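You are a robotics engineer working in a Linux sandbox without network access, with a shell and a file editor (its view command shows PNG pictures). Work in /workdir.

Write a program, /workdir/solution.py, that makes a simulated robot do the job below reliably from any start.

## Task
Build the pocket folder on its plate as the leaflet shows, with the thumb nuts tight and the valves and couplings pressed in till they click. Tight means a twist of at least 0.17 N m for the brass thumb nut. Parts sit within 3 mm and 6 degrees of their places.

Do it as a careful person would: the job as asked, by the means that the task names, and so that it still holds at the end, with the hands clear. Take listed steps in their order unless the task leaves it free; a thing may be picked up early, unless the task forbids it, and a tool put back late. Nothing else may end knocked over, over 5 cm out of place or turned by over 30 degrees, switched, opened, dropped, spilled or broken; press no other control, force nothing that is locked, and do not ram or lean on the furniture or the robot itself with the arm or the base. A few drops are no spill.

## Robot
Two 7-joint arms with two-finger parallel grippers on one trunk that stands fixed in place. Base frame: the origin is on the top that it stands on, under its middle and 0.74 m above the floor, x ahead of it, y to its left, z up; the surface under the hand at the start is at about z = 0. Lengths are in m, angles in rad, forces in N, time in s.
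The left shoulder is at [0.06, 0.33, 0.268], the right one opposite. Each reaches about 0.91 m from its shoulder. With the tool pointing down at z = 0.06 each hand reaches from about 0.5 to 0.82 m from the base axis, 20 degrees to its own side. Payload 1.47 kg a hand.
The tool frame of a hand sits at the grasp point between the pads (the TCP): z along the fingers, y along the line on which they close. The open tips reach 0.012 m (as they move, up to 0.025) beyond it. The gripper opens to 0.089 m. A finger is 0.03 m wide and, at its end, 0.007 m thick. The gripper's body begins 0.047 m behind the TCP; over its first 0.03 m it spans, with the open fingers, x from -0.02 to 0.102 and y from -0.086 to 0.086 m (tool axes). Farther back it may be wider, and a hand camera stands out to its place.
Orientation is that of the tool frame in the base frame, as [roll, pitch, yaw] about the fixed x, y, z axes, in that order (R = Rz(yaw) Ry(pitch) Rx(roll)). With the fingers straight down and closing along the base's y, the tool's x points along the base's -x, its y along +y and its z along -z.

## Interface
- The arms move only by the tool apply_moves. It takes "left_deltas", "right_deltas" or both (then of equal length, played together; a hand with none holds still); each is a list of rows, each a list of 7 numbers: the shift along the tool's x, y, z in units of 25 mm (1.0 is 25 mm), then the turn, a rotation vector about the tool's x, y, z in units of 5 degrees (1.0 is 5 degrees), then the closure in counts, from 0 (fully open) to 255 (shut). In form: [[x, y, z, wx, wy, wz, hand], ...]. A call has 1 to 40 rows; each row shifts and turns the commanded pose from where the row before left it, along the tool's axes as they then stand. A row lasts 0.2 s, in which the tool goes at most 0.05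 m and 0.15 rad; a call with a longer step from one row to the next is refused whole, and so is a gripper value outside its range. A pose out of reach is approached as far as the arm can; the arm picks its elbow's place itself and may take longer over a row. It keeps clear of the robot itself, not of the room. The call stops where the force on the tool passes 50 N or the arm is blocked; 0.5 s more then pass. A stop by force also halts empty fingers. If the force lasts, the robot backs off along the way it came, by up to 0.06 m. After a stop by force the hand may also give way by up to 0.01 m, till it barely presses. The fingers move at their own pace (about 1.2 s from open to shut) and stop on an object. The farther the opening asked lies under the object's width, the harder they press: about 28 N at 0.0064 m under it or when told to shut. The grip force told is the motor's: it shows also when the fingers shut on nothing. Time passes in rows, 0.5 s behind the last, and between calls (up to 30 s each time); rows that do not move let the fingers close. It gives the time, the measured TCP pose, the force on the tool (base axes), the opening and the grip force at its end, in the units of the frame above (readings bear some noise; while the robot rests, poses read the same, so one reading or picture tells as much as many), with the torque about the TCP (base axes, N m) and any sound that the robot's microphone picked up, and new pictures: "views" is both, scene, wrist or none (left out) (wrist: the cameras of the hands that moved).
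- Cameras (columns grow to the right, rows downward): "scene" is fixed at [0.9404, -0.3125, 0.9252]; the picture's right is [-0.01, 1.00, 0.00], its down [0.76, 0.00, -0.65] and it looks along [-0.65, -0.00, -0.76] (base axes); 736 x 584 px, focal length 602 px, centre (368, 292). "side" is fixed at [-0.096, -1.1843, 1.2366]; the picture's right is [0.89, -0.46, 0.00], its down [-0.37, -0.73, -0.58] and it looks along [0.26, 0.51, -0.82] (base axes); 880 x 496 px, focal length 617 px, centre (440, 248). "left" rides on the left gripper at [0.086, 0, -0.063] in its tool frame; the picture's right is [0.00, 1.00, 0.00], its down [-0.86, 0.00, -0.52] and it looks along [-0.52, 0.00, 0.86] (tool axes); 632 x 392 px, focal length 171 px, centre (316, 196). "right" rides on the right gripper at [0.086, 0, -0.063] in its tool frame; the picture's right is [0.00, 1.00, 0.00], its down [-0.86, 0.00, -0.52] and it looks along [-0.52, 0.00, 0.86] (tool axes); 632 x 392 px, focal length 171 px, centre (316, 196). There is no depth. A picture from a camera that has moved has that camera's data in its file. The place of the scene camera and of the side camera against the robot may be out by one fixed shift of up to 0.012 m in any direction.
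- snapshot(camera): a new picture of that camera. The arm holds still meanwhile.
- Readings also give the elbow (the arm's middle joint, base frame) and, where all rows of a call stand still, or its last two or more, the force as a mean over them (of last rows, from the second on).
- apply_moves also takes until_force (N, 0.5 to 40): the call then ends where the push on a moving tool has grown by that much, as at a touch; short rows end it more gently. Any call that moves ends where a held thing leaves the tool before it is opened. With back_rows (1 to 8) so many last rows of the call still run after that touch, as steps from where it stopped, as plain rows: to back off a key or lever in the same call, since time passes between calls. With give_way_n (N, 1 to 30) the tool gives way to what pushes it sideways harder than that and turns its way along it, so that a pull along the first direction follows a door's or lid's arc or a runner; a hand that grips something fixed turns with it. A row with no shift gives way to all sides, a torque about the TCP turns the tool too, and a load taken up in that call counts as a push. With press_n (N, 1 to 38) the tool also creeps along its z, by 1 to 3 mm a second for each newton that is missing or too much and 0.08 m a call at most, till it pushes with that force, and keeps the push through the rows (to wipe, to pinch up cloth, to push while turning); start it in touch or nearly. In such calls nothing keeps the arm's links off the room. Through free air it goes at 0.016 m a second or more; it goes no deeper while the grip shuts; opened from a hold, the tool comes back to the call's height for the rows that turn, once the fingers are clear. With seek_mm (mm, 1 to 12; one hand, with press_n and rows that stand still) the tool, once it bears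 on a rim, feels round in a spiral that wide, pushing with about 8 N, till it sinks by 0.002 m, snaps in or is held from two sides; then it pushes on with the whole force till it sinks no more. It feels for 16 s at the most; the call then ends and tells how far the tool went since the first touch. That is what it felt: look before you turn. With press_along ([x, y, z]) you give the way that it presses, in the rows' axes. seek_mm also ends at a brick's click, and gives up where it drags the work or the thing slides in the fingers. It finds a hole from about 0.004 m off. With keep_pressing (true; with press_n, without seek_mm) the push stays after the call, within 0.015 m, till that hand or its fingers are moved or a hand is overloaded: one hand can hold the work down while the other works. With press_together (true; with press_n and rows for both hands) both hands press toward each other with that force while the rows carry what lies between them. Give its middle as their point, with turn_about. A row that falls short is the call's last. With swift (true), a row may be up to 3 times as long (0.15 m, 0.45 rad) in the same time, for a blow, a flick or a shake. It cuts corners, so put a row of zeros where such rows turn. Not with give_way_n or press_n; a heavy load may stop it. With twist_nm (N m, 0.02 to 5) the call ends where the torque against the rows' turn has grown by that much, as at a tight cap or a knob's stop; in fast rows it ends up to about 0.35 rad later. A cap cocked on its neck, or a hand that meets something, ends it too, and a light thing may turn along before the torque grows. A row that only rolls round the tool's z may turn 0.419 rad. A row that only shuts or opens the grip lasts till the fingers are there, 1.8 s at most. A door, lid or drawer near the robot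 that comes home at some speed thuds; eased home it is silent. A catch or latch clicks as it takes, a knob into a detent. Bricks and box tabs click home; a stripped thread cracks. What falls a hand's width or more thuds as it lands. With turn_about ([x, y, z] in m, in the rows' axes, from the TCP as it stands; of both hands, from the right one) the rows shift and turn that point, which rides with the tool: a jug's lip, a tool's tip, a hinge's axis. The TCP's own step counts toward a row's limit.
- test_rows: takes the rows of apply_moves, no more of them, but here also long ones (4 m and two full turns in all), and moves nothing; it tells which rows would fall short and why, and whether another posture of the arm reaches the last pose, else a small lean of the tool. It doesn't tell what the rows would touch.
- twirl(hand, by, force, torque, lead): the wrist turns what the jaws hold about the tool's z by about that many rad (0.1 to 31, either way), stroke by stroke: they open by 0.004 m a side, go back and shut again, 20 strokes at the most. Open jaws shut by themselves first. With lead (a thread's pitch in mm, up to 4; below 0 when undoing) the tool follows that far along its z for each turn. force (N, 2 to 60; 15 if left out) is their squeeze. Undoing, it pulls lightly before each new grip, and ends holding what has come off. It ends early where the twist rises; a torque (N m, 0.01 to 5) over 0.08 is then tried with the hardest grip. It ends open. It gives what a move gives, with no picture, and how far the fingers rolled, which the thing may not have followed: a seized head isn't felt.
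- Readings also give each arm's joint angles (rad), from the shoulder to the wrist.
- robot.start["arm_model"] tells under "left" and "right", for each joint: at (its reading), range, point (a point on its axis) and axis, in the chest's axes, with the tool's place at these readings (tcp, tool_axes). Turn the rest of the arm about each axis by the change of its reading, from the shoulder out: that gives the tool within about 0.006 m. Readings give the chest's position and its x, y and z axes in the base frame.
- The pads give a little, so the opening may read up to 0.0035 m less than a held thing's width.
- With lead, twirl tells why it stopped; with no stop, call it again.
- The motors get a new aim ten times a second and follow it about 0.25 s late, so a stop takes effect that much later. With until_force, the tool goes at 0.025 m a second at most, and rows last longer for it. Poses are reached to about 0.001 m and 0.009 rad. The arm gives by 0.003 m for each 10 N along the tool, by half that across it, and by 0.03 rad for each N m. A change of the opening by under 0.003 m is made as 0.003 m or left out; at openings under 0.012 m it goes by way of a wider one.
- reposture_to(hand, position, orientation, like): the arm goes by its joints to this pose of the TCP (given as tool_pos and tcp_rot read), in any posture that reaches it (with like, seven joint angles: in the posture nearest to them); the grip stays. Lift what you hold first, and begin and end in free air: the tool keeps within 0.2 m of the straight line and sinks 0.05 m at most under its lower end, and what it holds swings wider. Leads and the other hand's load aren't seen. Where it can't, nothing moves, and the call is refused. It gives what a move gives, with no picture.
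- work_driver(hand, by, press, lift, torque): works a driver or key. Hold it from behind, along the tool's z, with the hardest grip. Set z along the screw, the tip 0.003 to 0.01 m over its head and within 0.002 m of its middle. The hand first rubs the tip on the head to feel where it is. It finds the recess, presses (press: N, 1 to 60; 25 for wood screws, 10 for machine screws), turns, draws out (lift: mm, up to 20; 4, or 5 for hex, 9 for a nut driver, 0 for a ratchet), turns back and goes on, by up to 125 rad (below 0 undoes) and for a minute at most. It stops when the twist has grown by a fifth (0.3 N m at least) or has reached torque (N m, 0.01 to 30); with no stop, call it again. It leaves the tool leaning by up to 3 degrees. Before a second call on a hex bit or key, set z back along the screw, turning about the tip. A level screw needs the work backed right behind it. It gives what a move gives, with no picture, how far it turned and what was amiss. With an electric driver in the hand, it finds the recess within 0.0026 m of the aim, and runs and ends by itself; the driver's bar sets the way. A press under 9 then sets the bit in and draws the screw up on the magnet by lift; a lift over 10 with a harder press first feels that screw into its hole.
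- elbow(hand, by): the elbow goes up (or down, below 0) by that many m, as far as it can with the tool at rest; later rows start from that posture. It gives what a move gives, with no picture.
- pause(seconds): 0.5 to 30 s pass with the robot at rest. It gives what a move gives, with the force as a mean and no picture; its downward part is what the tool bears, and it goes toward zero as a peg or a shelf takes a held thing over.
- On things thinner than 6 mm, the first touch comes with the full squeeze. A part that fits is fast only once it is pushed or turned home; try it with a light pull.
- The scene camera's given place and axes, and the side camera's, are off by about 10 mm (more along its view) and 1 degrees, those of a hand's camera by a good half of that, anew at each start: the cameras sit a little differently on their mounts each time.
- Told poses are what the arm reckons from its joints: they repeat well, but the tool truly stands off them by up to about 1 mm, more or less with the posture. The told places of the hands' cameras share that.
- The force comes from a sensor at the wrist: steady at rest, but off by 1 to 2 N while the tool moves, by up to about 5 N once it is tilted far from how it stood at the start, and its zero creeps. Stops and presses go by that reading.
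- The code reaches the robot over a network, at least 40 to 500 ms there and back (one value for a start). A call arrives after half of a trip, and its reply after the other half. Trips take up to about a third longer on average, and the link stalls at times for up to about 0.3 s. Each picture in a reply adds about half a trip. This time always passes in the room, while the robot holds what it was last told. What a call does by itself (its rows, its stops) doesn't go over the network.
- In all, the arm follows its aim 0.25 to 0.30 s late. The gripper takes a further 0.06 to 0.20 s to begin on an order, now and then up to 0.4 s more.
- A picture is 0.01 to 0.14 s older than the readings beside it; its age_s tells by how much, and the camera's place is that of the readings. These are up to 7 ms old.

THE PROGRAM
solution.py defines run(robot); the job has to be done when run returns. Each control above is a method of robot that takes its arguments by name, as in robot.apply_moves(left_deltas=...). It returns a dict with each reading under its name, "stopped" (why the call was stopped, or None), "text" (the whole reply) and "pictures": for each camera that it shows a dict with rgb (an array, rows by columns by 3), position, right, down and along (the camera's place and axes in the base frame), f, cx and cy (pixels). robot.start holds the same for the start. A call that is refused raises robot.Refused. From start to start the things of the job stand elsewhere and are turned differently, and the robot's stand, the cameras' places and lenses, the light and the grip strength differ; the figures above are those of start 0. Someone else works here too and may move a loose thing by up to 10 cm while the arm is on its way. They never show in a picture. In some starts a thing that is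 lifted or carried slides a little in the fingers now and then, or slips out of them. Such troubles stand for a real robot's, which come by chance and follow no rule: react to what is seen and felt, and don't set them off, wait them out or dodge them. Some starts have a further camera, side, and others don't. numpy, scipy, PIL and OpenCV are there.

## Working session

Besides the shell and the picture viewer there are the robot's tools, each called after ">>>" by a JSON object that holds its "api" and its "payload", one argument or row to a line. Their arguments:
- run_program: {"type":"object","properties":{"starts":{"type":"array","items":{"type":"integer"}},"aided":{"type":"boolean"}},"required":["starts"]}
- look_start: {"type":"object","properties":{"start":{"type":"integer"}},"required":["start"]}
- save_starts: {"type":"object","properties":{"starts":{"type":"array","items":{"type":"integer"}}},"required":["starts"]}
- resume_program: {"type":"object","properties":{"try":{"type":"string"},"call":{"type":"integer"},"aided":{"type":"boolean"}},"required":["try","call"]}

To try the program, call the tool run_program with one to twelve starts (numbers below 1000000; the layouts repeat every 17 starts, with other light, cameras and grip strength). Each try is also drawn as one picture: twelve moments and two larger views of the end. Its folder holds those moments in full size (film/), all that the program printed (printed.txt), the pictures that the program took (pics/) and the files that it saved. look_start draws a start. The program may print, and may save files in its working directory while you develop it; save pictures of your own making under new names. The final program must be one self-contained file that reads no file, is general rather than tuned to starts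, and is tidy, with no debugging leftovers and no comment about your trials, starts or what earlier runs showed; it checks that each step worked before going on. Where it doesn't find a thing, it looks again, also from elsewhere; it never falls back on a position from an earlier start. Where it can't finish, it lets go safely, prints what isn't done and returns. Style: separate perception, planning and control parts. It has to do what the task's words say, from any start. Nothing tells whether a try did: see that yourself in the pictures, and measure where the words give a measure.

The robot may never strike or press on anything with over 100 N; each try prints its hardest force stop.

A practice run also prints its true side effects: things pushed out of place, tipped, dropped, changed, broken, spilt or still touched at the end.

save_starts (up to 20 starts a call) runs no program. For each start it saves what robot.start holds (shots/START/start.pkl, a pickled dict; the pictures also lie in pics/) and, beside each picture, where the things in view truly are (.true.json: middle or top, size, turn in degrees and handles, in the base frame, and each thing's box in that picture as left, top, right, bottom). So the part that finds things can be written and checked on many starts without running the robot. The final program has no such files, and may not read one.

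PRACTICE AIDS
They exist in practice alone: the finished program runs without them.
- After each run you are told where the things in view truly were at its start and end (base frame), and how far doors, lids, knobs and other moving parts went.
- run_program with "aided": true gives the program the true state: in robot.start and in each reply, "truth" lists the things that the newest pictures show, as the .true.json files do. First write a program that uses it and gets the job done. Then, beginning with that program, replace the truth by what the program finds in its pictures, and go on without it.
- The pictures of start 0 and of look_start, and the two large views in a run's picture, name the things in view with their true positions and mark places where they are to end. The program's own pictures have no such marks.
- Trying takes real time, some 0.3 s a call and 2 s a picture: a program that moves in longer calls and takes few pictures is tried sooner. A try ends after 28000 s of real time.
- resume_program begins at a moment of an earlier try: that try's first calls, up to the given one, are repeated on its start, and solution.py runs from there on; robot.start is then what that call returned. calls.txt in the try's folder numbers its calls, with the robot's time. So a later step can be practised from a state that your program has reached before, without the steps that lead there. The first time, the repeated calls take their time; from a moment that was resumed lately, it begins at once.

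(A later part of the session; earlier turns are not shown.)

```bash
cd /workdir; cat src/d3_transfers.py src/e1_hand.py
```

```text
SIDES = {"left": 1, "right": -1}
OTHER = {"left": "right", "right": "left"}
TILTS = np.array([0, 15, -15, 30, -30, 45, -38, 58]) * DEG
PARTS_HEIGHT, TRAVEL_HEIGHT, LEAFLET_HEIGHT = 0.035, 0.085, 0.29
HOVER, RELEASE = 0.045, 7 * MM
NUT_WIDTH, NUT_GRIP = 23.5 * MM, 3.5 * MM

# A grip gives the tool's pose in the thing's frame.  An approach leads to the tool's pose at
# a thing or a seat, from a hover that lies one step back.  A station adds the hand, its posture
# over the hover at the height at which it travels, and its posture at the approach's end.
Grip = namedtuple("Grip", "cost tool width")
Approach = namedtuple("Approach", "cost pose back opening")
Station = namedtuple("Station", "cost approach side joints low")
Transfer = namedtuple("Transfer", "cost thing grip station goals")


def by_cost(options):
    return sorted(options, key=lambda option: option[0])


def distance_between(a, b):
    """How far two poses lie apart; a turn counts as the way that it takes 50 mm from its axis."""
    six = untwist(inverse(a) @ b)
    return length(six[:3]) + 0.05 * length(six[3:])


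def pad_point(tilt, sunk, tip):
    """The middle of the level line across a pad that runs so far above its lowest corner."""
    rise = abs(np.sin(tilt))
    along = min(sunk / max(rise, 1e-9), 2 * PAD_HALF)
    back = (sunk + max(sunk - 2 * PAD_HALF * rise, 0)) / np.cos(tilt) / 2
    return np.array([np.sign(tilt) * (along / 2 - PAD_HALF), 0, tip - back])


def grips(thing):
    """The ways to take a thing as it lies."""
    floor = carry(thing.pose, thing.shape.corners)[:, 2].min()
    surface = np.vstack([thing.shape.points, thing.shape.corners])
    for site in thing.kind.sites:
        axis, point = thing.pose[:3, :3] @ site.axis, carry(thing.pose, np.multiply(site.point, MM))
        if abs(axis[2]) > 0.35:
            continue
        width, deepest = site.width * MM, min(site.deepest * MM, point[2] - floor - 1.5 * MM)
        shares = (0, 0.5, -0.5, 1, -1) if site.reach > 5 else (0,)
        for across, tilt, share in itertools.product((axis, -axis), TILTS, shares):
            ahead = unit(np.cross(across, -Z))
            level = frame(np.column_stack([ahead, across, np.cross(ahead, across)]),
                          point + share * site.reach * MM * ahead)
            sunk = min(site.depth * MM + PAD_HALF * abs(np.sin(tilt)), deepest)
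            tool = inverse(thing.pose) @ level @ turn(Y, tilt) \
                @ shift(-pad_point(tilt, sunk, tip_reach(width)))
            if gripper(width + 2 * MM).boxes.at(tool).distances(surface).min() > 0:
                yield Grip(site.cost + 2 * abs(tilt) + 0.6 * abs(share), tool, width)


def elbow_room(pose, back, opening, obstacles):
    """What is left of the gripper's margins, 4 mm at most, on its way from a hover to a pose."""
    boxes = gripper(opening).boxes
    margins = np.where(np.arange(len(boxes.poses)) < FINGER_BOXES, 0.7 * MM, 4 * MM)
    if (boxes.at(pose).floors() < margins).any():
        return -np.inf
    room = 4 * MM
    for shares in ([0], [0.15, 0.35, 0.65, 1]):
        if room > -MM:
            gaps = boxes.at([shift(share * back) @ pose for share in shares]).gaps(obstacles, 8 * MM)
            room = min(room, (gaps.reshape(len(shares), -1) - margins).min())
    return room


def tightness(room):
    return 0.25 * (4 - room / MM)


def approach_to_take(thing, grip, obstacles):
    """The way in for the open fingers, along them or from straight above, or None."""
    pose = thing.pose @ grip.tool
    backs = [-0.06 * pose[:3, 2]] * bool(pose[2, 2] > -0.98) + [HOVER * Z]
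    for spare, back in itertools.product((12 * MM, 7 * MM), backs):
        room = min(elbow_room(pose, back, grip.width + spare, obstacles), spare - 6 * MM)
        if room > 0 and thing.boxes.at([shift(share * back) for share in (0.3, 0.6, 1)]) \
                .gaps(obstacles, MM).min() > 0:
            return Approach(tightness(room), pose, back, grip.width + spare)
    return None


def approaches_to_leave(kind, grip, goals, obstacles, least=0.0):
    """The ways down to those of the goals at which the fingers can open."""
    found = []
    for goal in goals:
        pose, back = goal @ grip.tool, max(HOVER, kind.entry + 0.012) * Z
        lean = np.pi - lean_of(pose)
        if lean > 65 * DEG:
            continue
        room = elbow_room(pose, back, grip.width + RELEASE, obstacles)
        if room > least:
            found.append(Approach(lean + tightness(room), pose, back, grip.width + RELEASE))
    return by_cost(found)


def spins(kind, seat):
    """The poses that do for a seat."""
    count = 24 if kind in PLUGS else 12 if kind.is_round else 1
    return [seat @ turn(Z, 2 * np.pi * k / count) for k in range(count)]


class Planner:
    """Chooses hands, grips and postures.  The hand that doesn't work is taken to be parked."""

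    def __init__(self, scene, arms, parked):
        self.scene, self.arms, self.parked = scene, arms, parked
        self.failures = []
        self._stations = {}

    def choose_parking(self):
        """Has each arm wait turned outward, as far back as its surroundings need."""
        for side, arm in self.arms.items():
            space = self.space(side, FULL_OPENING, self.scene.obstacles())
            for yaw in SIDES[side] * np.array([90, 115, 140]) * DEG:
                pose = planar(*arm.shoulder[:2], yaw) @ shift((0.37, 0, 0.38)) @ pointing(0)
                if space.tool_room(pose)[0] >= space.LIMIT:
                    break
            postures = arm.solve(pose)
            self.parked[side] = postures[strain(postures).argmin()]

    def space(self, side, opening, obstacles, load=None, other_joints=None):
        other = OTHER[side]
        joints = self.parked[other] if other_joints is None else other_joints
        floor = PARTS_HEIGHT if self.scene.leaflet else LEAFLET_HEIGHT
        return Workspace(self.arms[side], arm_balls(self.arms[other], joints), obstacles, floor,
                         opening, load)

    def nearer_side(self, point):
        return min(SIDES, key=lambda side: length(point[:2] - self.arms[side].shoulder[:2]))

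    def lookouts(self, side, opening, mount, spot, distance, near, yaws, tilts):
        """Postures in which the hand's camera looks at a spot, the best first."""
        space = self.space(side, opening, self.scene.obstacles())
        found = []
        for (rank, tilt), yaw in itertools.product(enumerate(tilts), yaws):
            camera = pointing(yaw, tilt) @ mount
            pose = shift(spot - distance * camera[:3, 2] - place_of(camera)) @ pointing(yaw, tilt)
            if len(found) < 12 and space.tool_room(pose)[0] > 0.025:
                found += [(cost + 0.6 * min(rank, 1), joints)
                          for cost, joints in itertools.islice(space.postures(pose, near), 1)]
        return [joints for _, joints in by_cost(found)]

    def _station(self, side, approach, load, obstacles, near):
        """How an arm gets down along an approach from the height at which it travels, or None."""
        key = side, approach.opening, (np.round([*approach.pose.flat, *approach.back], 4) + 0).tobytes()
        if key not in self._stations:
            space = self.space(side, approach.opening, obstacles, load)
            self._stations[key] = self._way_down(side, space, approach, near)
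        return self._stations[key]

    def _way_down(self, side, space, approach, near):
        hover = shift(approach.back) @ approach.pose
        top = raised(hover, max(TRAVEL_HEIGHT - space.tool.at(hover).floors().min(), 0))
        way = [hover, frame(top[:3, :3], (place_of(top) + place_of(hover)) / 2), top]
        if space.tool.at(way).gaps(space.obstacles, space.LIMIT).min() < 2 * MM:
            return None
        found = []
        for cost, joints in itertools.islice(space.postures(approach.pose, near), 4):
            postures = [joints]
            for pose in way:
                joints = None if joints is None else space.arm.follow(joints, pose)
                postures.append(joints)
            rooms = [0] if joints is None else space.arm_room(np.array(postures))
            if min(rooms) > 0:
                failed = sum(side == where and joint_distance(tried, joints) < 0.3
                             for where, tried in self.failures)
                cost += approach.cost + cramp(rooms[-1]) + cramp(space.tool_room(top)[0]) + 3 * failed
                found.append(Station(cost, approach, side, joints, postures[0]))
                if not failed:
                    break
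        return by_cost(found)[0] if found else None

    def _stations_for(self, side, approaches, load, obstacles, near):
        return by_cost(filter(None, (self._station(side, approach, load, obstacles, near)
                                     for approach in approaches)))

    def placings(self, side, held, width, goals, near):
        """The stations at which a held thing, given in the tool's frame, comes to one of the goals."""
        self._stations.clear()
        obstacles = self.scene.obstacles()
        ends = approaches_to_leave(held.kind, Grip(0, inverse(held.pose), width), goals, obstacles)
        return self._stations_for(side, ends, held.boxes, obstacles, near)

    def transfer(self, things, goals, postures, enough=8):
        """The best way to bring one of the things to one of the goals, or None."""
        self._stations.clear()
        around = {thing: self.scene.obstacles(but=thing) for thing in things}
        found = []
        for _, grip, thing in by_cost((grip.cost, grip, thing)
                                      for thing in things for grip in grips(thing)):
            if len(found) >= enough or any(plan.cost < grip.cost + 1 for plan in found):
                break
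            obstacles, load = around[thing], thing.shape.boxes.at(inverse(grip.tool))
            start = approach_to_take(thing, grip, obstacles)
            ends = start and approaches_to_leave(thing.kind, grip, goals, obstacles)
            for side, near in postures.items() if ends else ():
                take = self._station(side, start, load, obstacles, near)
                leave = take and self._stations_for(side, ends, load, obstacles, take.joints)
                if leave:
                    found.append(Transfer(grip.cost + take.cost + leave[0].cost, thing, grip, take, goals))
        return by_cost(found)[0] if found else None

    def turnings(self, nut, postures):
        """The stations from which a nut can be turned, each with how far the hand may roll either way."""
        self._stations.clear()
        obstacles = self.scene.obstacles(but=nut)
        tool = shift((0, 0, NUT_GRIP + tip_reach(NUT_WIDTH))) @ pointing(0)
        approaches = [Approach(0, pose @ tool, HOVER * Z, NUT_WIDTH + 10 * MM)
                      for pose in spins(NUT, shift(place_of(nut.pose)))]
        found = []
        for side, near in postures.items():
            space = self.space(side, NUT_WIDTH + 10 * MM, obstacles)
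            for station in self._stations_for(side, approaches, None, obstacles, near):
                rolls = np.arange(1, 7) * 0.2
                joints = station.low + np.outer(np.r_[rolls, -rolls], np.eye(7)[6])
                gaps = space.tool.at(space.arm.tool(joints)).gaps(obstacles, space.LIMIT)
                free = (space.arm_room(joints) > 3 * MM) & (np.abs(joints[:, 6]) < 2.8) \
                    & (gaps.reshape(len(joints), -1)[:, :FINGER_BOXES].min(1) > MM) \
                    & (gaps.reshape(len(joints), -1)[:, FINGER_BOXES:].min(1) > 8 * MM)
                roll = 0.2 * np.cumprod(free.reshape(2, -1).all(0)).sum()
                found += [(station.cost + 1.5 / roll, station, roll)] if roll else []
        return [option[1:] for option in by_cost(found)]

    def resting_poses(self, kind, but=None, count=5):
        """For each of the best free spots on the table, the poses in which a thing may lie there."""
        points, room = self.scene.free_spots(but)
        reach = np.min([np.abs(length(points[:, :2] - arm.shoulder[:2]) - 0.4)
                        for arm in self.arms.values()], 0)
        room = room - kind.shape.radius
        score = np.where(room > 0.015, np.minimum(room, 0.1) - 0.25 * reach
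                         - 0.05 * length(points - place_of(self.scene.plate.pose)), -np.inf)
        for _ in range(count):
            if score.max() > -np.inf:
                spot = points[score.argmax()]
                score[length(points - spot) < 0.1] = -np.inf
                yield [planar(*spot[:2], yaw) @ rest for rest in kind.rests
                       for yaw in np.arange(0, 360, 30) * DEG]

    def relay(self, things, goals, postures):
        """A transfer that lays one of the things down where it can be taken as the goals need."""
        for thing in things:
            for poses in self.resting_poses(thing.kind, but=thing):
                if not self.transfer([thing], poses, postures, 1):
                    continue
                onward = [(self.transfer([Thing(thing.kind, pose)], goals, postures, 2), pose)
                          for pose in poses]
                onward = by_cost((plan.cost, pose) for plan, pose in onward if plan)
                for count in (2, len(onward)) if onward else ():
                    plan = self.transfer([thing], [pose for _, pose in onward[:count]], postures)
                    if plan:
                        return plan
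        return None


# =============================================================================
# Control
# =============================================================================

class Setback(Exception):
    """A step didn't work; the message tells how."""


class Slip(Setback):
    """The held thing has left the fingers."""


class Hopeless(Exception):
    """A step can't be done."""


class Hand:
    """One arm with its gripper and camera.  Both hands share the newest readings."""

    ROW_SHIFT, ROW_TURN = 0.025, 5 * DEG
    GIVE = 0.3 * MM
    SQUEEZE = 7 * MM
    TOUCH = 5

    def __init__(self, robot, side, readings):
        self.robot, self.side, self.readings = robot, side, readings
        self.arm = Linkage(side, robot.start)
        self.mount = inverse(self.pose) @ camera_pose(robot.start["pictures"][side])
        self.correction = np.eye(4)
        self.aim, self.asked = self.pose, self.opening
        self.held, self.held_width = None, 0.0

    def _read(self, name):
        return np.array(self.readings[f"{self.side}_{name}"])

    @property
    def pose(self):
        return frame(Rotation.from_euler("xyz", self._read("tcp_rot")).as_matrix(),
                     self._read("tool_pos"))

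    @property
    def joints(self):
        return self._read("joint angles") * self.arm.signs

    @property
    def opening(self):
        return float(self._read("grip_width"))

    @property
    def force(self):
        return self._read("contact_force")

    @property
    def load_pose(self):
        return self.pose @ self.held.pose

    def pose_for(self, load_pose):
        return load_pose @ inverse(self.held.pose)

    def _note(self, reply, goal=None, slack=1.5 * MM):
        """Keeps the readings, and the commanded pose as far as it is known."""
        self.readings.update(reply)
        off = np.full(6, np.inf) if goal is None else untwist(inverse(goal) @ self.pose)
        slack += 1.5 * self.GIVE * max(length(self.force) - 2, 0)
        reached = length(off[:3]) < slack and length(off[3:]) < 10 * slack
        self.aim = goal if reached and not reply["stopped"] else self.pose
        if self.held and (self.opening < self.held_width - 2.5 * MM
                          or "left the tool" in (reply["stopped"] or "")):
            name, self.held = self.held.kind.name, None
            raise Slip(f"the {name} slipped out of the fingers")
        return reply

    def _rows(self, goal, step, roll=0.1):
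        away = place_of(goal) - place_of(self.aim)
        turning = untwist(inverse(self.aim) @ goal)[3:]
        count = int(np.clip(np.ceil(max(length(away) / step, length(turning) / roll)), 1, 37))
        rows, pose = [], self.aim
        for _ in range(count):
            six = np.r_[away @ pose[:3, :3], turning] / count
            rows.append(np.r_[six[:3] / self.ROW_SHIFT, six[3:] / self.ROW_TURN])
            pose = pose @ twist(six)
        return rows

    def _play(self, rows, goal, **options):
        closure = np.clip(255 * (1 - self.asked / FULL_OPENING), 0, 255)
        rows = [np.r_[row, closure].tolist() for row in rows]
        return self._note(self.robot.apply_moves(**{f"{self.side}_deltas": rows}, **options), goal)

    def move(self, goal, step=0.025, **options):
        """Goes straight to a pose and comes to rest there."""
        return self._play(self._rows(goal, step) + [np.zeros(6)] * 2, goal, **options)

    def reach(self, goal, step=0.025, **options):
        """Like move, through free air: not to get there is a setback."""
        for _ in range(3):
            if self.move(goal, step, **options)["stopped"]:
                raise Setback(f"the {self.side} hand met something on its way")
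            if self.aim is goal:
                return
        raise Setback(f"the {self.side} hand fell short of its goal")

    def touch(self, goal):
        """Goes slowly toward a pose till something is met."""
        self.move(goal, 2.5 * MM, until_force=self.TOUCH)

    def set_opening(self, opening):
        if abs(opening - self.asked) > MM:
            self.asked = opening
            self._play([np.zeros(6)], self.aim)

    def squeeze(self, width):
        """Shuts the fingers on a thing of that width."""
        self.set_opening(width - self.SQUEEZE)
        if not -4 * MM < self.opening - width < 2 * MM:
            self._play([np.zeros(6)] * 4, self.aim)
        if not -4 * MM < self.opening - width < 2 * MM:
            raise Setback(f"the fingers shut to {self.opening / MM:.1f} mm, not {width / MM:.1f} mm")

    def grasp(self, kind, grip, planned):
        """Takes hold of a thing with a grip that was planned for the given pose of the tool."""
        self.squeeze(grip.width)
        along_pads = untwist(inverse(self.pose) @ planned) * (1, 0, 1, 0, 1, 0)
        self.held = Thing(kind, twist(along_pads) @ inverse(grip.tool))
        self.held_width = self.opening

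    def let_go(self, opening):
        self.held = None
        self.set_opening(opening)

    def go_by_joints(self, joints):
        goal = self.arm.tool(joints)[0]
        return self._note(self.robot.reposture_to(
            hand=self.side, position=place_of(goal).tolist(),
            orientation=Rotation.from_matrix(goal[:3, :3]).as_euler("xyz").tolist(),
            like=(joints * self.arm.signs).tolist()), goal, slack=8 * MM)

    def feel_for_hole(self, radius):
        """Searches in a spiral while pressing down, then takes the pressure off again."""
        unloaded = self.force[2] - self.TOUCH
        self._play([np.zeros(6)] * 3, None, press_n=9, seek_mm=radius / MM,
                   press_along=(-self.pose[2, :3]).tolist())
        self.aim = raised(self.pose, -self.GIVE * max(self.force[2] - unloaded, 0))
        self.move(self.pose)

    def push_till_click(self, depth, most=40):
        """Pushes down by steps, no deeper than asked, and eases off; tells whether it clicked."""
        start, unloaded, clicked = self.pose, self.force[2] - self.TOUCH, False
        aim = self.aim
        while not clicked and self.force[2] - unloaded < most \
                and start[2, 3] - self.pose[2, 3] < depth:
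            self.aim, aim = aim, raised(aim, -2 * MM)
            reply = self.move(aim)
            clicked = any(sound in str(reply.get("heard")) for sound in ("snap", "click"))
            if reply["stopped"]:
                return clicked
        self.aim = aim
        self.move(shift(place_of(self.pose) - place_of(aim)) @ aim)
        return clicked

    def roll(self, goal, **options):
        """Turns about the fingers' direction to a pose; tells whether the call ran to its end."""
        rise = self._rows(raised(self.aim, goal[2, 3] - self.aim[2, 3]), 0.025)
        angle = untwist(inverse(self.aim) @ goal)[5]
        count = int(np.ceil(abs(angle) / 0.3 + 1e-6))
        rows = [np.r_[0, 0, 0, 0, 0, angle / count / self.ROW_TURN]] * count
        return not self._play(rise + rows + [np.zeros(6)], goal, **options)["stopped"]

    def picture(self):
        reply = self.robot.snapshot(camera=self.side)
        return reply["pictures"][self.side]
```

```bash
cd /workdir; cat src/e2_rig.py src/f_fitter.py src/g_job.py
```

```text
class Rig:
    """Both arms among the things: travels, looks, and keeps the scene up to date."""

    ALL_YAWS = np.arange(0, 360, 30) * DEG
    LOOKING_TILTS = np.array([31, 10, 50]) * DEG

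    def __init__(self, robot):
        self.robot, readings = robot, dict(robot.start)
        self.hands = {side: Hand(robot, side, readings) for side in SIDES}
        self.scene = Scene([hand.arm.shoulder for hand in self.hands.values()])
        self.planner = Planner(self.scene, {side: hand.arm for side, hand in self.hands.items()},
                               self.postures)
        self.active, self.last_spot = "left", np.array([0.3, 0, 0])

    @property
    def postures(self):
        return {side: hand.joints for side, hand in self.hands.items()}

    def travel(self, hand, goals):
        """Goes by the joints to the first of the postures to which a way is found."""
        space = self.planner.space(hand.side, hand.opening, self.scene.obstacles(),
                                   hand.held and hand.held.boxes, self.postures[OTHER[hand.side]])
        for patience, (index, goal) in itertools.product((40, 1500), enumerate(goals[:4])):
            for variant in range(2 if patience < 100 else 3):
                path = PathPlanner(space, hand.joints, goal).plan(patience, variant)
                if path and self._follow(hand, path):
                    return index
                if path:
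                    self.planner.failures.append((hand.side, goal))
        raise Setback(f"the {hand.side} arm found no way")

    def _follow(self, hand, path):
        """Goes through the postures; tells whether the robot took them all."""
        for joints in path:
            try:
                if hand.go_by_joints(joints)["stopped"]:
                    raise Setback(f"the {hand.side} arm was stopped on its way")
            except self.robot.Refused:
                return False
            if np.abs(hand.joints - joints).max() > 0.3:
                return False
        return True

    def lift(self, hand, height=TRAVEL_HEIGHT):
        """Rises straight up till the gripper and its load are so high over the table."""
        boxes = Boxes.joined([gripper(hand.opening).boxes] + ([hand.held.boxes] if hand.held else []))
        missing = height - boxes.at(hand.pose).floors().min()
        if missing > 5 * MM:
            hand.move(raised(hand.aim, missing))

    def arrive(self, hand, stations):
        """Brings a hand to the hover of the first station to which a way is found."""
        station = stations[self.travel(hand, [station.joints for station in stations])]
        hand.reach(shift(station.approach.back) @ station.approach.pose)
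        return station

    def park(self, hand):
        parked = self.planner.parked[hand.side]
        if np.abs(hand.joints - parked).max() > 0.3:
            self.travel(hand, [parked])

    def use(self, side):
        """Gives a hand, with the other one out of its way."""
        self.park(self.hands[OTHER[side]])
        self.active = side
        return self.hands[side]

    def view(self, hand):
        other = self.hands[OTHER[hand.side]]
        own = arm_balls(hand.arm, hand.joints)[np.flatnonzero(BALL_LINK < 5)]
        balls = np.vstack([MAST_BALLS, own, arm_balls(other.arm, other.joints)])
        return View(hand.picture(), hand.pose, hand.opening, balls, hand.correction)

    def look(self, side, spot, distance, yaws=ALL_YAWS, tilts=LOOKING_TILTS):
        """A view of a spot from about that far, or None where the arm can't get there."""
        hand = self.hands[side]
        goals = self.planner.lookouts(side, hand.opening, hand.mount, np.asarray(spot, float),
                                      distance, hand.joints, yaws, tilts)
        try:
            if goals:
                self.travel(self.use(side), goals)
                hand.move(hand.aim)
                return self.view(hand)
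        except Setback as setback:
            print(f"no view: {setback}")
        return None

    def look_at(self, spot, distance):
        """A view of a spot with whichever hand can take it, or None."""
        side = self.planner.nearer_side(spot + 0.05 * SIDES[self.active] * Y)
        for side, more in itertools.product((side, OTHER[side]), (0, 0.06)):
            view = self.look(side, spot, distance + more)
            if view:
                return view
        return None

    def find_fixtures(self):
        """Finds the plate and the leaflet from high up, and calibrates both cameras on the plate."""
        for hand in self.hands.values():
            self.lift(hand, 0.36)
        self.planner.parked = self.postures
        plate, view = self._locate_plate()
        self.scene.plate = Body(PLATE, plate)
        self.planner.choose_parking()
        side = self.planner.nearer_side(place_of(plate))
        leaflet = self._locate_leaflet(side, plate, view)
        self.scene.leaflet = Body(LEAFLET, leaflet @ shift((-0.02, 0, 0)))
        views = self._calibrate(side, plate_is_known=False)
        leaflet = self.scene.plate.pose @ inverse(plate) @ leaflet
        self.scene.leaflet.pose = refine_leaflet(views, leaflet)
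        views += self._calibrate(OTHER[side], plate_is_known=True)
        for view in views:
            self.scene.observe(view)

    def _locate_plate(self):
        ahead = np.array([0, -30, 30, -60, 60]) * DEG
        for x, y in ((0.38, 0.15), (0.38, -0.15), (0.33, 0.42), (0.33, -0.42), (0.5, 0), (0.25, 0)):
            view = self.look("left" if y >= 0 else "right", (x, y, 0), 0.48, ahead)
            evidence, plate = find_plate(view) if view else (0, None)
            if evidence > 0.6:
                return plate, view
        raise Setback("the plate was not found")

    def _locate_leaflet(self, side, plate, view):
        ahead = heading(plate[:3, 0]) + np.array([0, -30, 30, -60, 60]) * DEG
        for x, y in ((0.08, 0), (0.08, 0.1), (0.08, -0.1), (0, 0)):
            evidence, leaflet = find_leaflet([view], plate) if view else (0, None)
            if evidence > 0.7 and Outline(view, LEAFLET, leaflet).share > 0.6:
                return leaflet
            view = self.look(side, carry(plate, (x, y, 0)), 0.48, ahead)
        raise Setback("the leaflet was not found")

    def _calibrate(self, side, plate_is_known):
        hand, plate, views = self.hands[side], self.scene.plate, []
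        first = heading(hand.pose[:3, 0])
        for k, (distance, tilt) in enumerate(((0.27, 31), (0.2, 5), (0.25, 31), (0.19, 15), (0.24, 40),
                                              (0.3, 20), (0.22, 20), (0.26, 5))):
            yaws = first + (72 * k + 36 * (k > 4) + np.array([0, -20, 20])) * DEG
            view = self.look(side, plate.middle, distance, yaws, np.array([tilt, 20]) * DEG)
            views += [view] if view else []
            if len(views) >= 4 and k >= 4:
                hand.correction, pose = calibrate(views, plate.pose, plate_is_known)
                if np.mean([Outline(view, PLATE, pose).evidence() for view in views]) > 0.6:
                    plate.pose = plate.pose if plate_is_known else pose
                    return views
        raise Setback(f"the {side} camera could not be calibrated on the plate")

    def search(self, kinds, centre, radius=0.63, height=0.24, enough=np.inf):
        """Looks over the unseen table round a centre till enough things of each kind are found."""
        scene, inspected = self.scene, []
        for _ in range(25):
            lacking = [kind for kind in kinds if len(scene.sure(kind)) < min(scene.wanted(kind), enough)]
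            if not lacking:
                return True
            doubtful = [thing for kind in lacking for thing in scene.at_hand(kind)
                        if thing not in scene.sure(kind) + inspected]
            complete = all(len(scene.at_hand(kind)) == scene.wanted(kind) for kind in lacking)
            spot = None if doubtful and complete \
                else scene.next_spot(centre, radius, SIDES[self.active])
            if spot is not None:
                view = self.look_at(spot, height)
            elif doubtful:
                inspected.append(doubtful[0])
                view = self.look_at(doubtful[0].middle, 0.17)
            else:
                break
            if view:
                scene.observe(view)
        return False


class Fitter:
    """Takes parts up and brings them home; checks each step, and starts over where it fails."""

    TRIES = 9
    SEATED = 2.2 * MM
    THREAD, PITCH, TIGHT = 6 * MM, 1 * MM, 0.25

    def __init__(self, rig):
        self.rig, self.scene, self.planner = rig, rig.scene, rig.planner

    def fit(self, kind, base, offset):
        """Brings a part of a kind to its seat on a base, and gives it as it sits there."""
        for _ in range(self.TRIES):
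            try:
                goals = spins(kind, base.pose @ offset)
                transfer = self._plan(kind, goals)
                hand = self._take(transfer)
                if transfer.goals is goals:
                    return self._install(hand, base, goals)
                self._lay_down(hand, transfer.goals)
            except Setback as setback:
                print(f"{kind.name}: {setback}")
                self.recover(setback)
        raise Setback(f"the {kind.name} could not be fitted")

    def _plan(self, kind, goals):
        for height in (None, 0.24, 0.16):
            if height:
                self.scene.forget_seen()
                self.rig.search([kind], self.rig.last_spot, height=height,
                                enough=len(self.scene.sure(kind)) + 1)
            things, postures = self.scene.sure(kind), self.rig.postures
            transfer = self.planner.transfer(things, goals, postures) \
                or self.planner.relay(things, goals, postures)
            if transfer:
                return transfer
        raise Hopeless(f"no {kind.name} was found that can be taken")

    def _take(self, transfer):
        """Picks a thing up after a last look at it, and gives the hand that holds it."""
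        thing, grip, station = transfer.thing, transfer.grip, transfer.station
        hand = self.rig.use(station.side)
        hand.set_opening(station.approach.opening)
        self.rig.last_spot = thing.middle
        self.rig.arrive(hand, [station])
        if not self.scene.confirm(self.rig.view(hand), thing):
            raise Setback("it doesn't lie where it was seen")
        approach = approach_to_take(thing, grip, self.scene.obstacles(but=thing))
        if not approach or distance_between(approach.pose, station.approach.pose) > 0.015:
            raise Setback("it lies otherwise than it seemed")
        hover = shift(approach.back) @ approach.pose
        hand.set_opening(approach.opening)
        hand.reach(hover)
        try:
            hand.reach(approach.pose, until_force=hand.TOUCH + 2)
            hand.grasp(thing.kind, grip, approach.pose)
        except Setback:
            self.planner.failures.append((hand.side, station.joints))
            hand.set_opening(approach.opening)
            hand.move(hover)
            raise
        self.scene.loose.remove(thing)
        hand.reach(hover)
        self.rig.lift(hand)
        return hand

    def _bring(self, hand, goals):
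        """Carries the held thing to a hover over one of the goals, and gives that goal."""
        stations = self.planner.placings(hand.side, hand.held, hand.held_width, goals, hand.joints)
        if not stations:
            raise Setback("it can't be brought to its place as it is held")
        return self.rig.arrive(hand, stations).approach.pose @ hand.held.pose

    def _line_up(self, hand, goal, base=None):
        """Measures the held thing and its base anew, and holds it just over its goal."""
        view, held = self.rig.view(hand), hand.held
        evidence, pose = measure_in_hand(view, held)
        if evidence > 0.7 * held.kind.chance:
            held.pose = pose
        if base in self.scene.fitted:
            others = self.scene.bodies(but=base) + [Body(held.shape, hand.load_pose)]
            pose = measure_seated(view, base, others)
            goal, base.pose = pose @ inverse(base.pose) @ goal, pose
        grip = Grip(0, inverse(held.pose), hand.held_width)
        if not approaches_to_leave(held.kind, grip, [goal], self.scene.obstacles(), -MM):
            raise Setback("it has slid too far in the fingers")
        hand.reach(hand.pose_for(raised(goal, (held.kind.entry if base else 0) + 5 * MM)))
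        return goal

    @staticmethod
    def _lower(hand, goal):
        """Lowers the held thing till it touches, and tells how high over its goal it stands."""
        hand.touch(raised(hand.aim, goal[2, 3] - (hand.aim @ hand.held.pose)[2, 3] - 2.5 * MM))
        return hand.load_pose[2, 3] - goal[2, 3]

    def _leave(self, hand):
        hand.let_go(hand.held_width + RELEASE)
        hand.move(raised(hand.aim, HOVER))

    def _lay_down(self, hand, goals):
        goal = self._line_up(hand, self._bring(hand, goals))
        self._lower(hand, goal)
        thing = Thing(hand.held.kind, goal, support=3 * Scene.SURE)
        self.scene.loose.append(thing)
        self._leave(hand)
        self.scene.confirm(self.rig.view(hand), thing)
        self.rig.lift(hand)

    def _install(self, hand, base, goals):
        kind = hand.held.kind
        goal = self._bring(hand, goals)
        self.rig.last_spot = place_of(goal)
        for attempt in range(4):
            goal = self._line_up(hand, goal, base)
            if self._insert(hand, goal, (3 + attempt) * MM):
                break
            hand.move(hand.pose_for(raised(goal, hand.load_pose[2, 3] - goal[2, 3] + 3 * MM)))
            hand.reach(hand.pose_for(raised(goal, kind.entry + 0.02)))
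        else:
            raise Setback("it doesn't go into its place")
        self._leave(hand)
        thing = Thing(kind, goal)
        self._verify(hand, Thing(kind, raised(goal, self.THREAD)) if kind is NUT else thing)
        self.scene.fitted.append(thing)
        return thing

    def _insert(self, hand, goal, radius):
        """Brings the held thing down onto its pins or into its hole; tells whether it is home."""
        kind = hand.held.kind
        home = self.SEATED + (self.THREAD if kind is NUT else 5 * MM if kind in PLUGS else 0)
        height = self._lower(hand, goal)
        for _ in range(2):
            if home < height < kind.entry + 3 * MM:
                hand.feel_for_hole(radius)
                height = self._lower(hand, goal)
        if height > home:
            return False
        return kind not in PLUGS or hand.push_till_click(height + 3 * MM)

    def _verify(self, hand, thing):
        """Makes sure with a picture, or with a second one from above, that a thing sits in place."""
        rivals = [raised(thing.pose, height) for height in (5 * MM, thing.kind.entry)]
        rivals.append(thing.pose @ turn(Z, np.pi))
        view = self.rig.view(hand)
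        self.rig.lift(hand)
        if not stands_at(view, thing, self.scene.bodies(), rivals):
            view = self.rig.look_at(thing.middle, 0.16)
            if view and not stands_at(view, thing, self.scene.bodies(), rivals):
                raise Setback("it doesn't show in its place")

    def tighten(self, nut):
        """Screws down a nut that sits on its stud."""
        top = self.THREAD
        for _ in range(4):
            try:
                options = self.planner.turnings(nut, self.rig.postures)
                if not options:
                    raise Hopeless("no hand can turn the nut")
                station, roll = options[0]
                hand = self.rig.use(station.side)
                hand.set_opening(station.approach.opening)
                self.rig.arrive(hand, [station])
                top = self._turn_till_tight(hand, station.approach, roll, top)
                hand.move(raised(hand.aim, HOVER))
                return self._verify(hand, nut)
            except Setback as setback:
                print(f"thumb nut: {setback}")
                self.planner.failures.append((station.side, station.joints))
                self.recover(setback)
        raise Hopeless("a thumb nut could not be tightened")

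    def _turn_till_tight(self, hand, approach, roll, top):
        """Turns stroke by stroke, following the thread down, till the twist has risen twice."""
        def pose(angle, height):
            return raised(approach.pose, height) @ turn(Z, angle)

        hand.reach(pose(0, top), until_force=hand.TOUCH + 2)
        stops, fall = 0, self.PITCH * roll / np.pi
        for _ in range(int(2 * self.THREAD / fall)):
            hand.roll(pose(-roll, top))
            hand.reach(pose(-roll, top))
            hand.squeeze(NUT_WIDTH)
            top = max(top - fall, 0)
            stops = 0 if hand.roll(pose(roll, top), twist_nm=self.TIGHT) else stops + 1
            hand.set_opening(approach.opening)
            if stops == 2:
                return top
        raise Setback("it doesn't come up tight")

    def recover(self, setback=None):
        """Lays down what is held, lifts the hands clear, and looks round where it went wrong."""
        for hand in self.rig.hands.values():
            try:
                self.rig.lift(hand)
                if hand.held:
                    self._put_away(hand)
            except Setback as further:
                setback = further
        if setback:
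            view = self.rig.look_at(self.rig.last_spot * (1, 1, 0), 0.2)
            if view:
                self.scene.observe(view)

    def _put_away(self, hand):
        for poses in self.planner.resting_poses(hand.held.kind):
            try:
                return self._lay_down(hand, poses)
            except Slip:
                raise
            except Setback:
                self.rig.lift(hand)
        raise Hopeless(f"the {hand.held.kind.name} can't be laid down")


# =============================================================================
# The job
# =============================================================================

def steps(fitter):
    """The leaflet's steps in their order, as (name, action)."""
    plate, fitted = fitter.scene.plate, {}

    def fit(kind, offset, base=None):
        def action():
            fitted.setdefault(kind, []).append(
                fitter.fit(kind, fitted[base[0]][base[1]] if base else plate, offset))
        return kind.name, action

    yield fit(TEMPLATE, TEMPLATE_SEAT)
    for kind, i in ((LONG_BAR, 0), (LONG_BAR, 3), (SHORT_BAR, 1), (SHORT_BAR, 2)):
        yield fit(kind, BAR_SEATS[i])
    for seat in CYLINDER_SEATS:
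        yield fit(CYLINDER, seat)
    for i, seat in enumerate(CYLINDER_SEATS):
        yield fit(NUT, seat @ NUT_SEAT)
        yield "tighten", lambda: fitter.tighten(fitted[NUT][-1])
    for i in range(4):
        yield fit(VALVE, VALVE_SEAT, (CYLINDER, i))
    yield fit(MANIFOLD, MANIFOLD_SEAT)
    yield fit(RED_COUPLING, RED_SEAT, (MANIFOLD, 0))
    yield fit(GREEN_COUPLING, GREEN_SEAT, (MANIFOLD, 0))


def run(robot):
    rig = Rig(robot)
    fitter = Fitter(rig)
    try:
        rig.find_fixtures()
        rig.search(KINDS, rig.scene.plate.middle)
        for name, action in steps(fitter):
            action()
    except (Setback, Hopeless) as trouble:
        print(f"gave up: {trouble}")
    fitter.recover()
    for hand in rig.hands.values():
        rig.park(hand)
```

```bash
cd /workdir; cat src/c1_views.py
```

```text
# =============================================================================
# Perception
# =============================================================================

class TableGrid:
    """Square cells that cover the table round the robot; rows run along x."""

    LOW, HIGH = np.array([-0.36, -1.08]), np.array([0.88, 1.08])

    def __init__(self, cell, height, low=LOW, high=HIGH):
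        self.cell = cell
        xs, ys = (np.arange(a, b, cell, dtype=np.float32) for a, b in zip(low, high))
        self.points = np.stack(np.meshgrid(xs, ys, np.float32(height), indexing="ij"), -1)[:, :, 0]


def camera_pose(picture):
    u, _, vt = np.linalg.svd(np.column_stack([picture[k] for k in ("right", "down", "along")]))
    return frame(u @ vt, picture["position"])


class View:
    """A hand camera's picture, with the camera's pose and what the robot covers in it."""

    def __init__(self, picture, tool, opening, robot_balls, correction):
        self.colours = picture["rgb"].astype(np.float32)
        self.size = np.array(self.colours.shape[1::-1])
        self.focal, self.centre = picture["f"], np.array([picture["cx"], picture["cy"]])
        self.told, self.tool, self.opening = camera_pose(picture), tool, opening
        self._robot_depth = self._depth_of(robot_balls)
        self._fields = {}
        self.correct(correction)

    def correct(self, correction):
        """Sets how the camera truly sits against its told pose."""
        self.pose = self.told @ correction
        self.eye = place_of(self.pose)
        self._fingers = np.zeros(self.size[::-1], np.uint8)
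        lattice = np.array(list(itertools.product(np.linspace(-1, 1, 5), repeat=3)))
        boxes = gripper(self.opening).boxes[:VISIBLE_BOXES].at(self.tool)
        for pose, half in zip(boxes.poses, boxes.halves):
            pixels, depths = self.project(carry(pose, lattice * half))
            hull = cv2.convexHull(np.round(pixels[depths > 0.01]).astype(np.int32))
            cv2.fillConvexPoly(self._fingers, hull, 1)
        self._fingers = cv2.dilate(self._fingers, np.ones((3, 3))) > 0

    def _depth_of(self, balls, step=4):
        columns, rows = np.meshgrid(*(np.arange(step / 2, n + step, step) for n in self.size))
        rays = np.dstack([(np.dstack([columns, rows]) - self.centre) / self.focal,
                          np.ones_like(rows)]).astype(np.float32)
        centres = carry(inverse(self.told), balls[:, :3]).astype(np.float32)
        along = unit(rays).astype(np.float32) @ centres.T
        met = (along > 0) & (length(centres) ** 2 - along ** 2 < (balls[:, 3] + 0.008) ** 2)
        depth = np.where(met, along, 9).min(2) / length(rays)
        return np.kron(depth, np.ones((step, step)))

    def project(self, points):
        local = carry(inverse(self.pose), points)
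        depths = np.maximum(local[..., 2], 1e-3)
        return self.centre + self.focal * local[..., :2] / depths[..., None], depths

    def shows(self, points):
        """Which points lie in the picture, not behind the robot."""
        pixels, depths = self.project(points)
        inside = ((pixels > 3) & (pixels < self.size - 3)).all(-1) & (depths > 0.02)
        column, row = np.moveaxis(np.where(inside[..., None], pixels, 0).astype(int), -1, 0)
        return inside & ~self._fingers[row, column] & (depths < self._robot_depth[row, column])

    def pixel_size(self, points):
        """The width of a pixel at the points."""
        return self.project(points)[1] / self.focal

    def slant(self, points):
        return np.arccos(unit(self.eye - points)[..., 2])

    def sample(self, pixels, image=None, method=cv2.INTER_LINEAR):
        return cv2.remap(self.colours if image is None else image,
                         np.clip(pixels - 0.5, -9, 9999).astype(np.float32), None, method,
                         borderMode=cv2.BORDER_REPLICATE)

    def from_above(self, grid):
        """The colours on a grid, with the bare table as (1, 1, 1), and where they are known."""
        known = self.shows(grid.points)
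        colours = self.sample(self.project(grid.points)[0])
        return colours / self.white, known

    def white(self):
        """The colour of the bare table."""
        pixels = self.colours[::3, ::3].reshape(-1, 3)
        light = pixels[pixels.min(1) > 0.75 * np.percentile(pixels.min(1), 92)]
        return np.median(light, 0)

    def edge_field(self, level):
        """Per pixel how clearly an edge runs there, as a vector at twice its normal's angle."""
        if level not in self._fields:
            image = cv2.resize(self.colours / self.white, None, fx=0.5 ** level, fy=0.5 ** level,
                               interpolation=cv2.INTER_AREA)
            image = cv2.GaussianBlur(image, None, 0.6)
            gx, gy = (cv2.Scharr(image, -1, dx, 1 - dx) / 32 for dx in (1, 0))
            xx, yy, xy = (cv2.GaussianBlur(product.mean(2), None, 0.7)
                          for product in (gx * gx, gy * gy, gx * gy))
            floor = 0.012 ** 2 + 3 * np.percentile(xx + yy, 30)
            field = np.dstack([xx - yy, 2 * xy]) / (xx + yy + floor)[..., None]
            field[cv2.resize(self._fingers.astype(np.uint8), field.shape[1::-1]) > 0] = 0
            self._fields[level] = np.pad(field[1:-1, 1:-1], ((1, 1), (1, 1), (0, 0)))
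        return self._fields[level]


class Outline:
    """The edge points of a shape that a view should show, and where they fall in it."""

    def __init__(self, view, shape, pose, others=()):
        self.view = view
        eye = carry(inverse(pose), view.eye)
        weights = shape.facing(eye)[0]
        index = np.flatnonzero(weights)
        index = index[~shape.hides(eye, shape.points[index])]
        whole = weights[index].sum()
        index = index[view.shows(carry(pose, shape.points[index]))]
        for other in others:
            index = index[~other.hides(view.eye, carry(pose, shape.points[index]))]
        self.share = weights[index].sum() / whole
        self.local, self.painted = shape.points[index], shape.painted[index]
        points = carry(pose, self.local)
        self.pixels = view.project(points)[0]
        runs = view.project(points + 0.1 * MM * shape.tangents[index] @ pose[:3, :3].T)[0] \
            - self.pixels
        self.normals = unit(runs)[:, ::-1] * (1, -1)
        self.weights = weights[index] * np.minimum(length(runs) * 10 * shape.spacing, 3)

    def evidence(self):
        """How well the picture bears the edges out, from about 0 (not at all) to 1."""
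        if not len(self.pixels):
            return 0.0
        field = self.view.sample(self.pixels[None], self.view.edge_field(0))[0]
        return (field * doubled(self.normals)).sum(1) @ self.weights / self.weights.sum()

    def snap(self, reach):
        """Moves each point to the edge that the picture has within reach, and weighs it anew."""
        if not len(self.pixels):
            return self
        fine = max(1, round(reach / 5))
        steps = np.arange(-reach - 2 * fine, reach + 2.01 * fine, 0.25 * fine)
        across = self.pixels[:, None] + steps[:, None] * self.normals[:, None]
        along = self.normals[:, None, ::-1] * (0.7, -0.7) * fine
        profiles = sum(self.view.sample(across + k * along, method=cv2.INTER_CUBIC)
                       for k in (-1, 0, 1)) / (3 * self.view.white)
        profiles = ndimage.gaussian_filter1d(profiles, 1.5, axis=1)
        grey = profiles.mean(2)
        strength = np.where(self.painted[:, None],
                            grey[:, 8:-8] - (grey[:, :-16] + grey[:, 16:]) / 2,
                            length(profiles[:, 10:-6] - profiles[:, 6:-10]) / np.sqrt(3))
        before, here, after, steps = strength[:, :-2], strength[:, 1:-1], strength[:, 2:], steps[9:-9]
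        peaks = np.where((here >= before) & (here > after), here, 0)
        best = np.arange(len(peaks)), (peaks * np.exp(-1.4 * (steps / reach) ** 2)).argmax(1)
        bend = np.minimum(before[best] - 2 * here[best] + after[best], -1e-6)
        offsets = steps[best[1]] + fine * np.clip((before[best] - after[best]) / bend, -1, 1) / 8
        self.pixels = self.pixels + offsets[:, None] * self.normals
        self.weights = self.weights * np.clip((peaks[best] - 0.015) / 0.08, 0, 1)
        return self

    def equations(self, pose, about, spread):
        """The misfits in pixels, their weights, and their slopes for twists in the given frames."""
        points = carry(pose, self.local)
        pixels, depths = self.view.project(points)
        misfits = ((pixels - self.pixels) * self.normals).sum(1)
        outward = ((pixels - self.view.centre) * self.normals).sum(1)
        pulls = np.c_[self.view.focal * self.normals, -outward] / depths[:, None] \
            @ self.view.pose[:3, :3].T
        slopes = [np.c_[pulls @ axes[:3, :3], np.cross(points - place_of(axes), pulls) @ axes[:3, :3]]
                  for axes in about]
        return misfits, self.weights / (1 + (misfits / spread) ** 2) / EDGE_NOISE ** 2, np.hstack(slopes)


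EDGE_NOISE = 0.9
ON_TABLE = np.array([20 * MM, 20 * MM, 0.2 * MM, 0.3 * DEG, 0.3 * DEG, 20 * DEG])


def doubled(normals):
    x, y = normals[..., 0], normals[..., 1]
    return np.stack([x * x - y * y, 2 * x * y], -1)


def fit(views, shape, pose, freedom=ON_TABLE, axes=None, reaches=(4, 2.5, 1.5), others=()):
    """Refines a pose on the pictures' edges.

    The freedom tells how far it may well shift along and turn about the axes.
    """
    axes = shift(carry(pose, shape.middle)) if axes is None else axes
    local, six = inverse(axes) @ pose, np.zeros(6)
    for reach in reaches:
        outlines = [Outline(view, shape, pose, others).snap(reach) for view in views]
        for _ in range(3):
            moved = axes @ shift(six[:3])
            misfits, weights, slopes = (np.concatenate(part) for part in zip(
                *(outline.equations(pose, [moved], 0.35 * reach) for outline in outlines)))
            six -= np.linalg.solve(slopes.T * weights @ slopes + np.diag(freedom ** -2.0),
                                   slopes.T @ (weights * misfits) + six / freedom ** 2)
            pose = axes @ twist(six) @ local
    return pose


def calibrate(views, plate, plate_is_known=False):
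    """Finds how a hand's camera truly sits, and the plate's pose, from views of the plate."""
    play = 0.5 * MM if plate_is_known else 0.05
    freedom = np.r_[play, play, 1e-5, 1e-4, 1e-4, 3 * play, [6 * MM] * 3, [0.6 * DEG] * 3]
    state, start = np.zeros(12), plate
    for reach in (12, 8, 5, 3, 2, 1.5):
        for view in views:
            view.correct(twist(state[6:]))
        outlines = [Outline(view, PLATE, plate).snap(reach) for view in views]
        for _ in range(3):
            misfits, weights, slopes = (np.concatenate(part) for part in zip(
                *(outline.equations(plate, [plate, outline.view.pose], 0.3 * reach)
                  for outline in outlines)))
            slopes[:, 6:] *= -1
            state -= np.linalg.solve(slopes.T * weights @ slopes + np.diag(freedom ** -2.0),
                                     slopes.T @ (weights * misfits) + state / freedom ** 2)
            plate = start @ twist(state[:6])
            for view in views:
                view.pose = view.told @ twist(state[6:])
    for view in views:
        view.correct(twist(state[6:]))
    return twist(state[6:]), plate


def best_fit(view, shape, poses, **options):
    """Fits each of the poses; gives the best as (evidence, pose)."""
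    fitted = [fit([view], shape, pose, **options) for pose in poses]
    return max(((Outline(view, shape, pose, options.get("others", ())).evidence(), pose)
                for pose in fitted), key=lambda pair: pair[0])


def find_plate(view):
    """The plate's pose from a view from high up, or None."""
    grid = TableGrid(6 * MM, PLATE_TOP * MM)
    colours, known = view.from_above(grid)
    shade = cv2.GaussianBlur(np.log(colours.mean(2) + 0.05), None, 1.2)
    known = cv2.erode(known.astype(np.uint8), np.ones((5, 5)))
    slopes = np.dstack(np.gradient(shade)) * known[..., None]
    slopes /= length(slopes)[..., None] + 0.03
    half = PLATE.boxes.halves[0, :2] / grid.cell
    offsets = np.dstack(np.mgrid[-42:43, -42:43])
    guesses = []
    for yaw in np.arange(0, np.pi, 4 * DEG):
        axes = turn(Z, yaw)[:2, :2]
        local = offsets @ axes
        beyond = np.abs(local) - half
        rim = np.exp(-beyond ** 2) * (beyond[..., ::-1] < 0) * np.sign(local) @ axes.T
        score = sum(cv2.filter2D(slopes[..., k], -1, rim[..., k], borderType=cv2.BORDER_CONSTANT)
                    for k in (0, 1))
        guesses.append((score.max(), *grid.points.reshape(-1, 3)[score.argmax(), :2], yaw))
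    _, x, y, yaw = max(guesses)
    loose = np.array([0.05, 0.05, 0.01, 1 * DEG, 1 * DEG, 0.3])
    evidence, pose = best_fit(view, PLATE, [planar(x, y, yaw), planar(x, y, yaw + np.pi)],
                              freedom=loose, reaches=(6, 4, 2))
    return evidence, planar(*place_of(pose)[:2], heading(pose[:3, 0]))


def search(view, shape, poses, shifts, level):
    """A rough evidence for each of the poses (rows) with each of the shifts (columns)."""
    some = slice(None, None, len(shape.points) // 260 + 1)
    back = inverse(view.pose)
    shifts = (shifts @ back[:3, :3].T).astype(np.float32)
    eyes = [carry(inverse(pose), view.eye) for pose in poses]
    scores = []
    for pose, weights in zip(poses, shape.facing(eyes)[:, some]):
        seen = weights > 0
        points = carry(back @ pose, shape.points[some][seen])
        tangents = shape.tangents[some][seen] @ (back @ pose)[:3, :3].T
        runs = tangents[:, :2] - points[:, :2] * tangents[:, 2:] / points[:, 2:]
        weights = weights[seen] * length(runs)
        moved = points.astype(np.float32) + shifts[:, None]
        pixels = view.centre + view.focal * moved[..., :2] / np.maximum(moved[..., 2:], 0.01)
        field = view.sample(pixels * 0.5 ** level, view.edge_field(level))
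        scores.append(field.reshape(len(shifts), -1)
                      @ (-doubled(unit(runs)) * weights[:, None]).ravel() / weights.sum())
    return np.array(scores)


def lattice(xs, ys):
    return np.array([(x, y, 0) for x in xs for y in ys])


def refine_leaflet(views, pose):
    freedom = np.array([0.02, 0.02, 0.002, 0.2 * DEG, 1 * DEG, 0.2])
    return fit(views, LEAFLET, pose, freedom, pose, reaches=(8, 5, 3, 2))


def find_leaflet(views, plate):
    """The leaflet's pose behind the plate, with the evidence for it."""
    poses = [plate @ planar(0.24, 0, yaw) for yaw in np.arange(-20, 21, 2.5) * DEG]
    shifts = lattice(np.arange(-84, 110, 7), np.arange(-200, 201, 7)) * MM @ plate[:3, :3].T
    scores = sum(search(view, LEAFLET, poses, shifts, 2) for view in views)
    row, column = np.unravel_index(scores.argmax(), scores.shape)
    pose = refine_leaflet(views, shift(shifts[column]) @ poses[row])
    outlines = [Outline(view, LEAFLET, pose) for view in views]
    return np.average([outline.evidence() for outline in outlines],
                      weights=[outline.share + 1e-6 for outline in outlines]), pose
```

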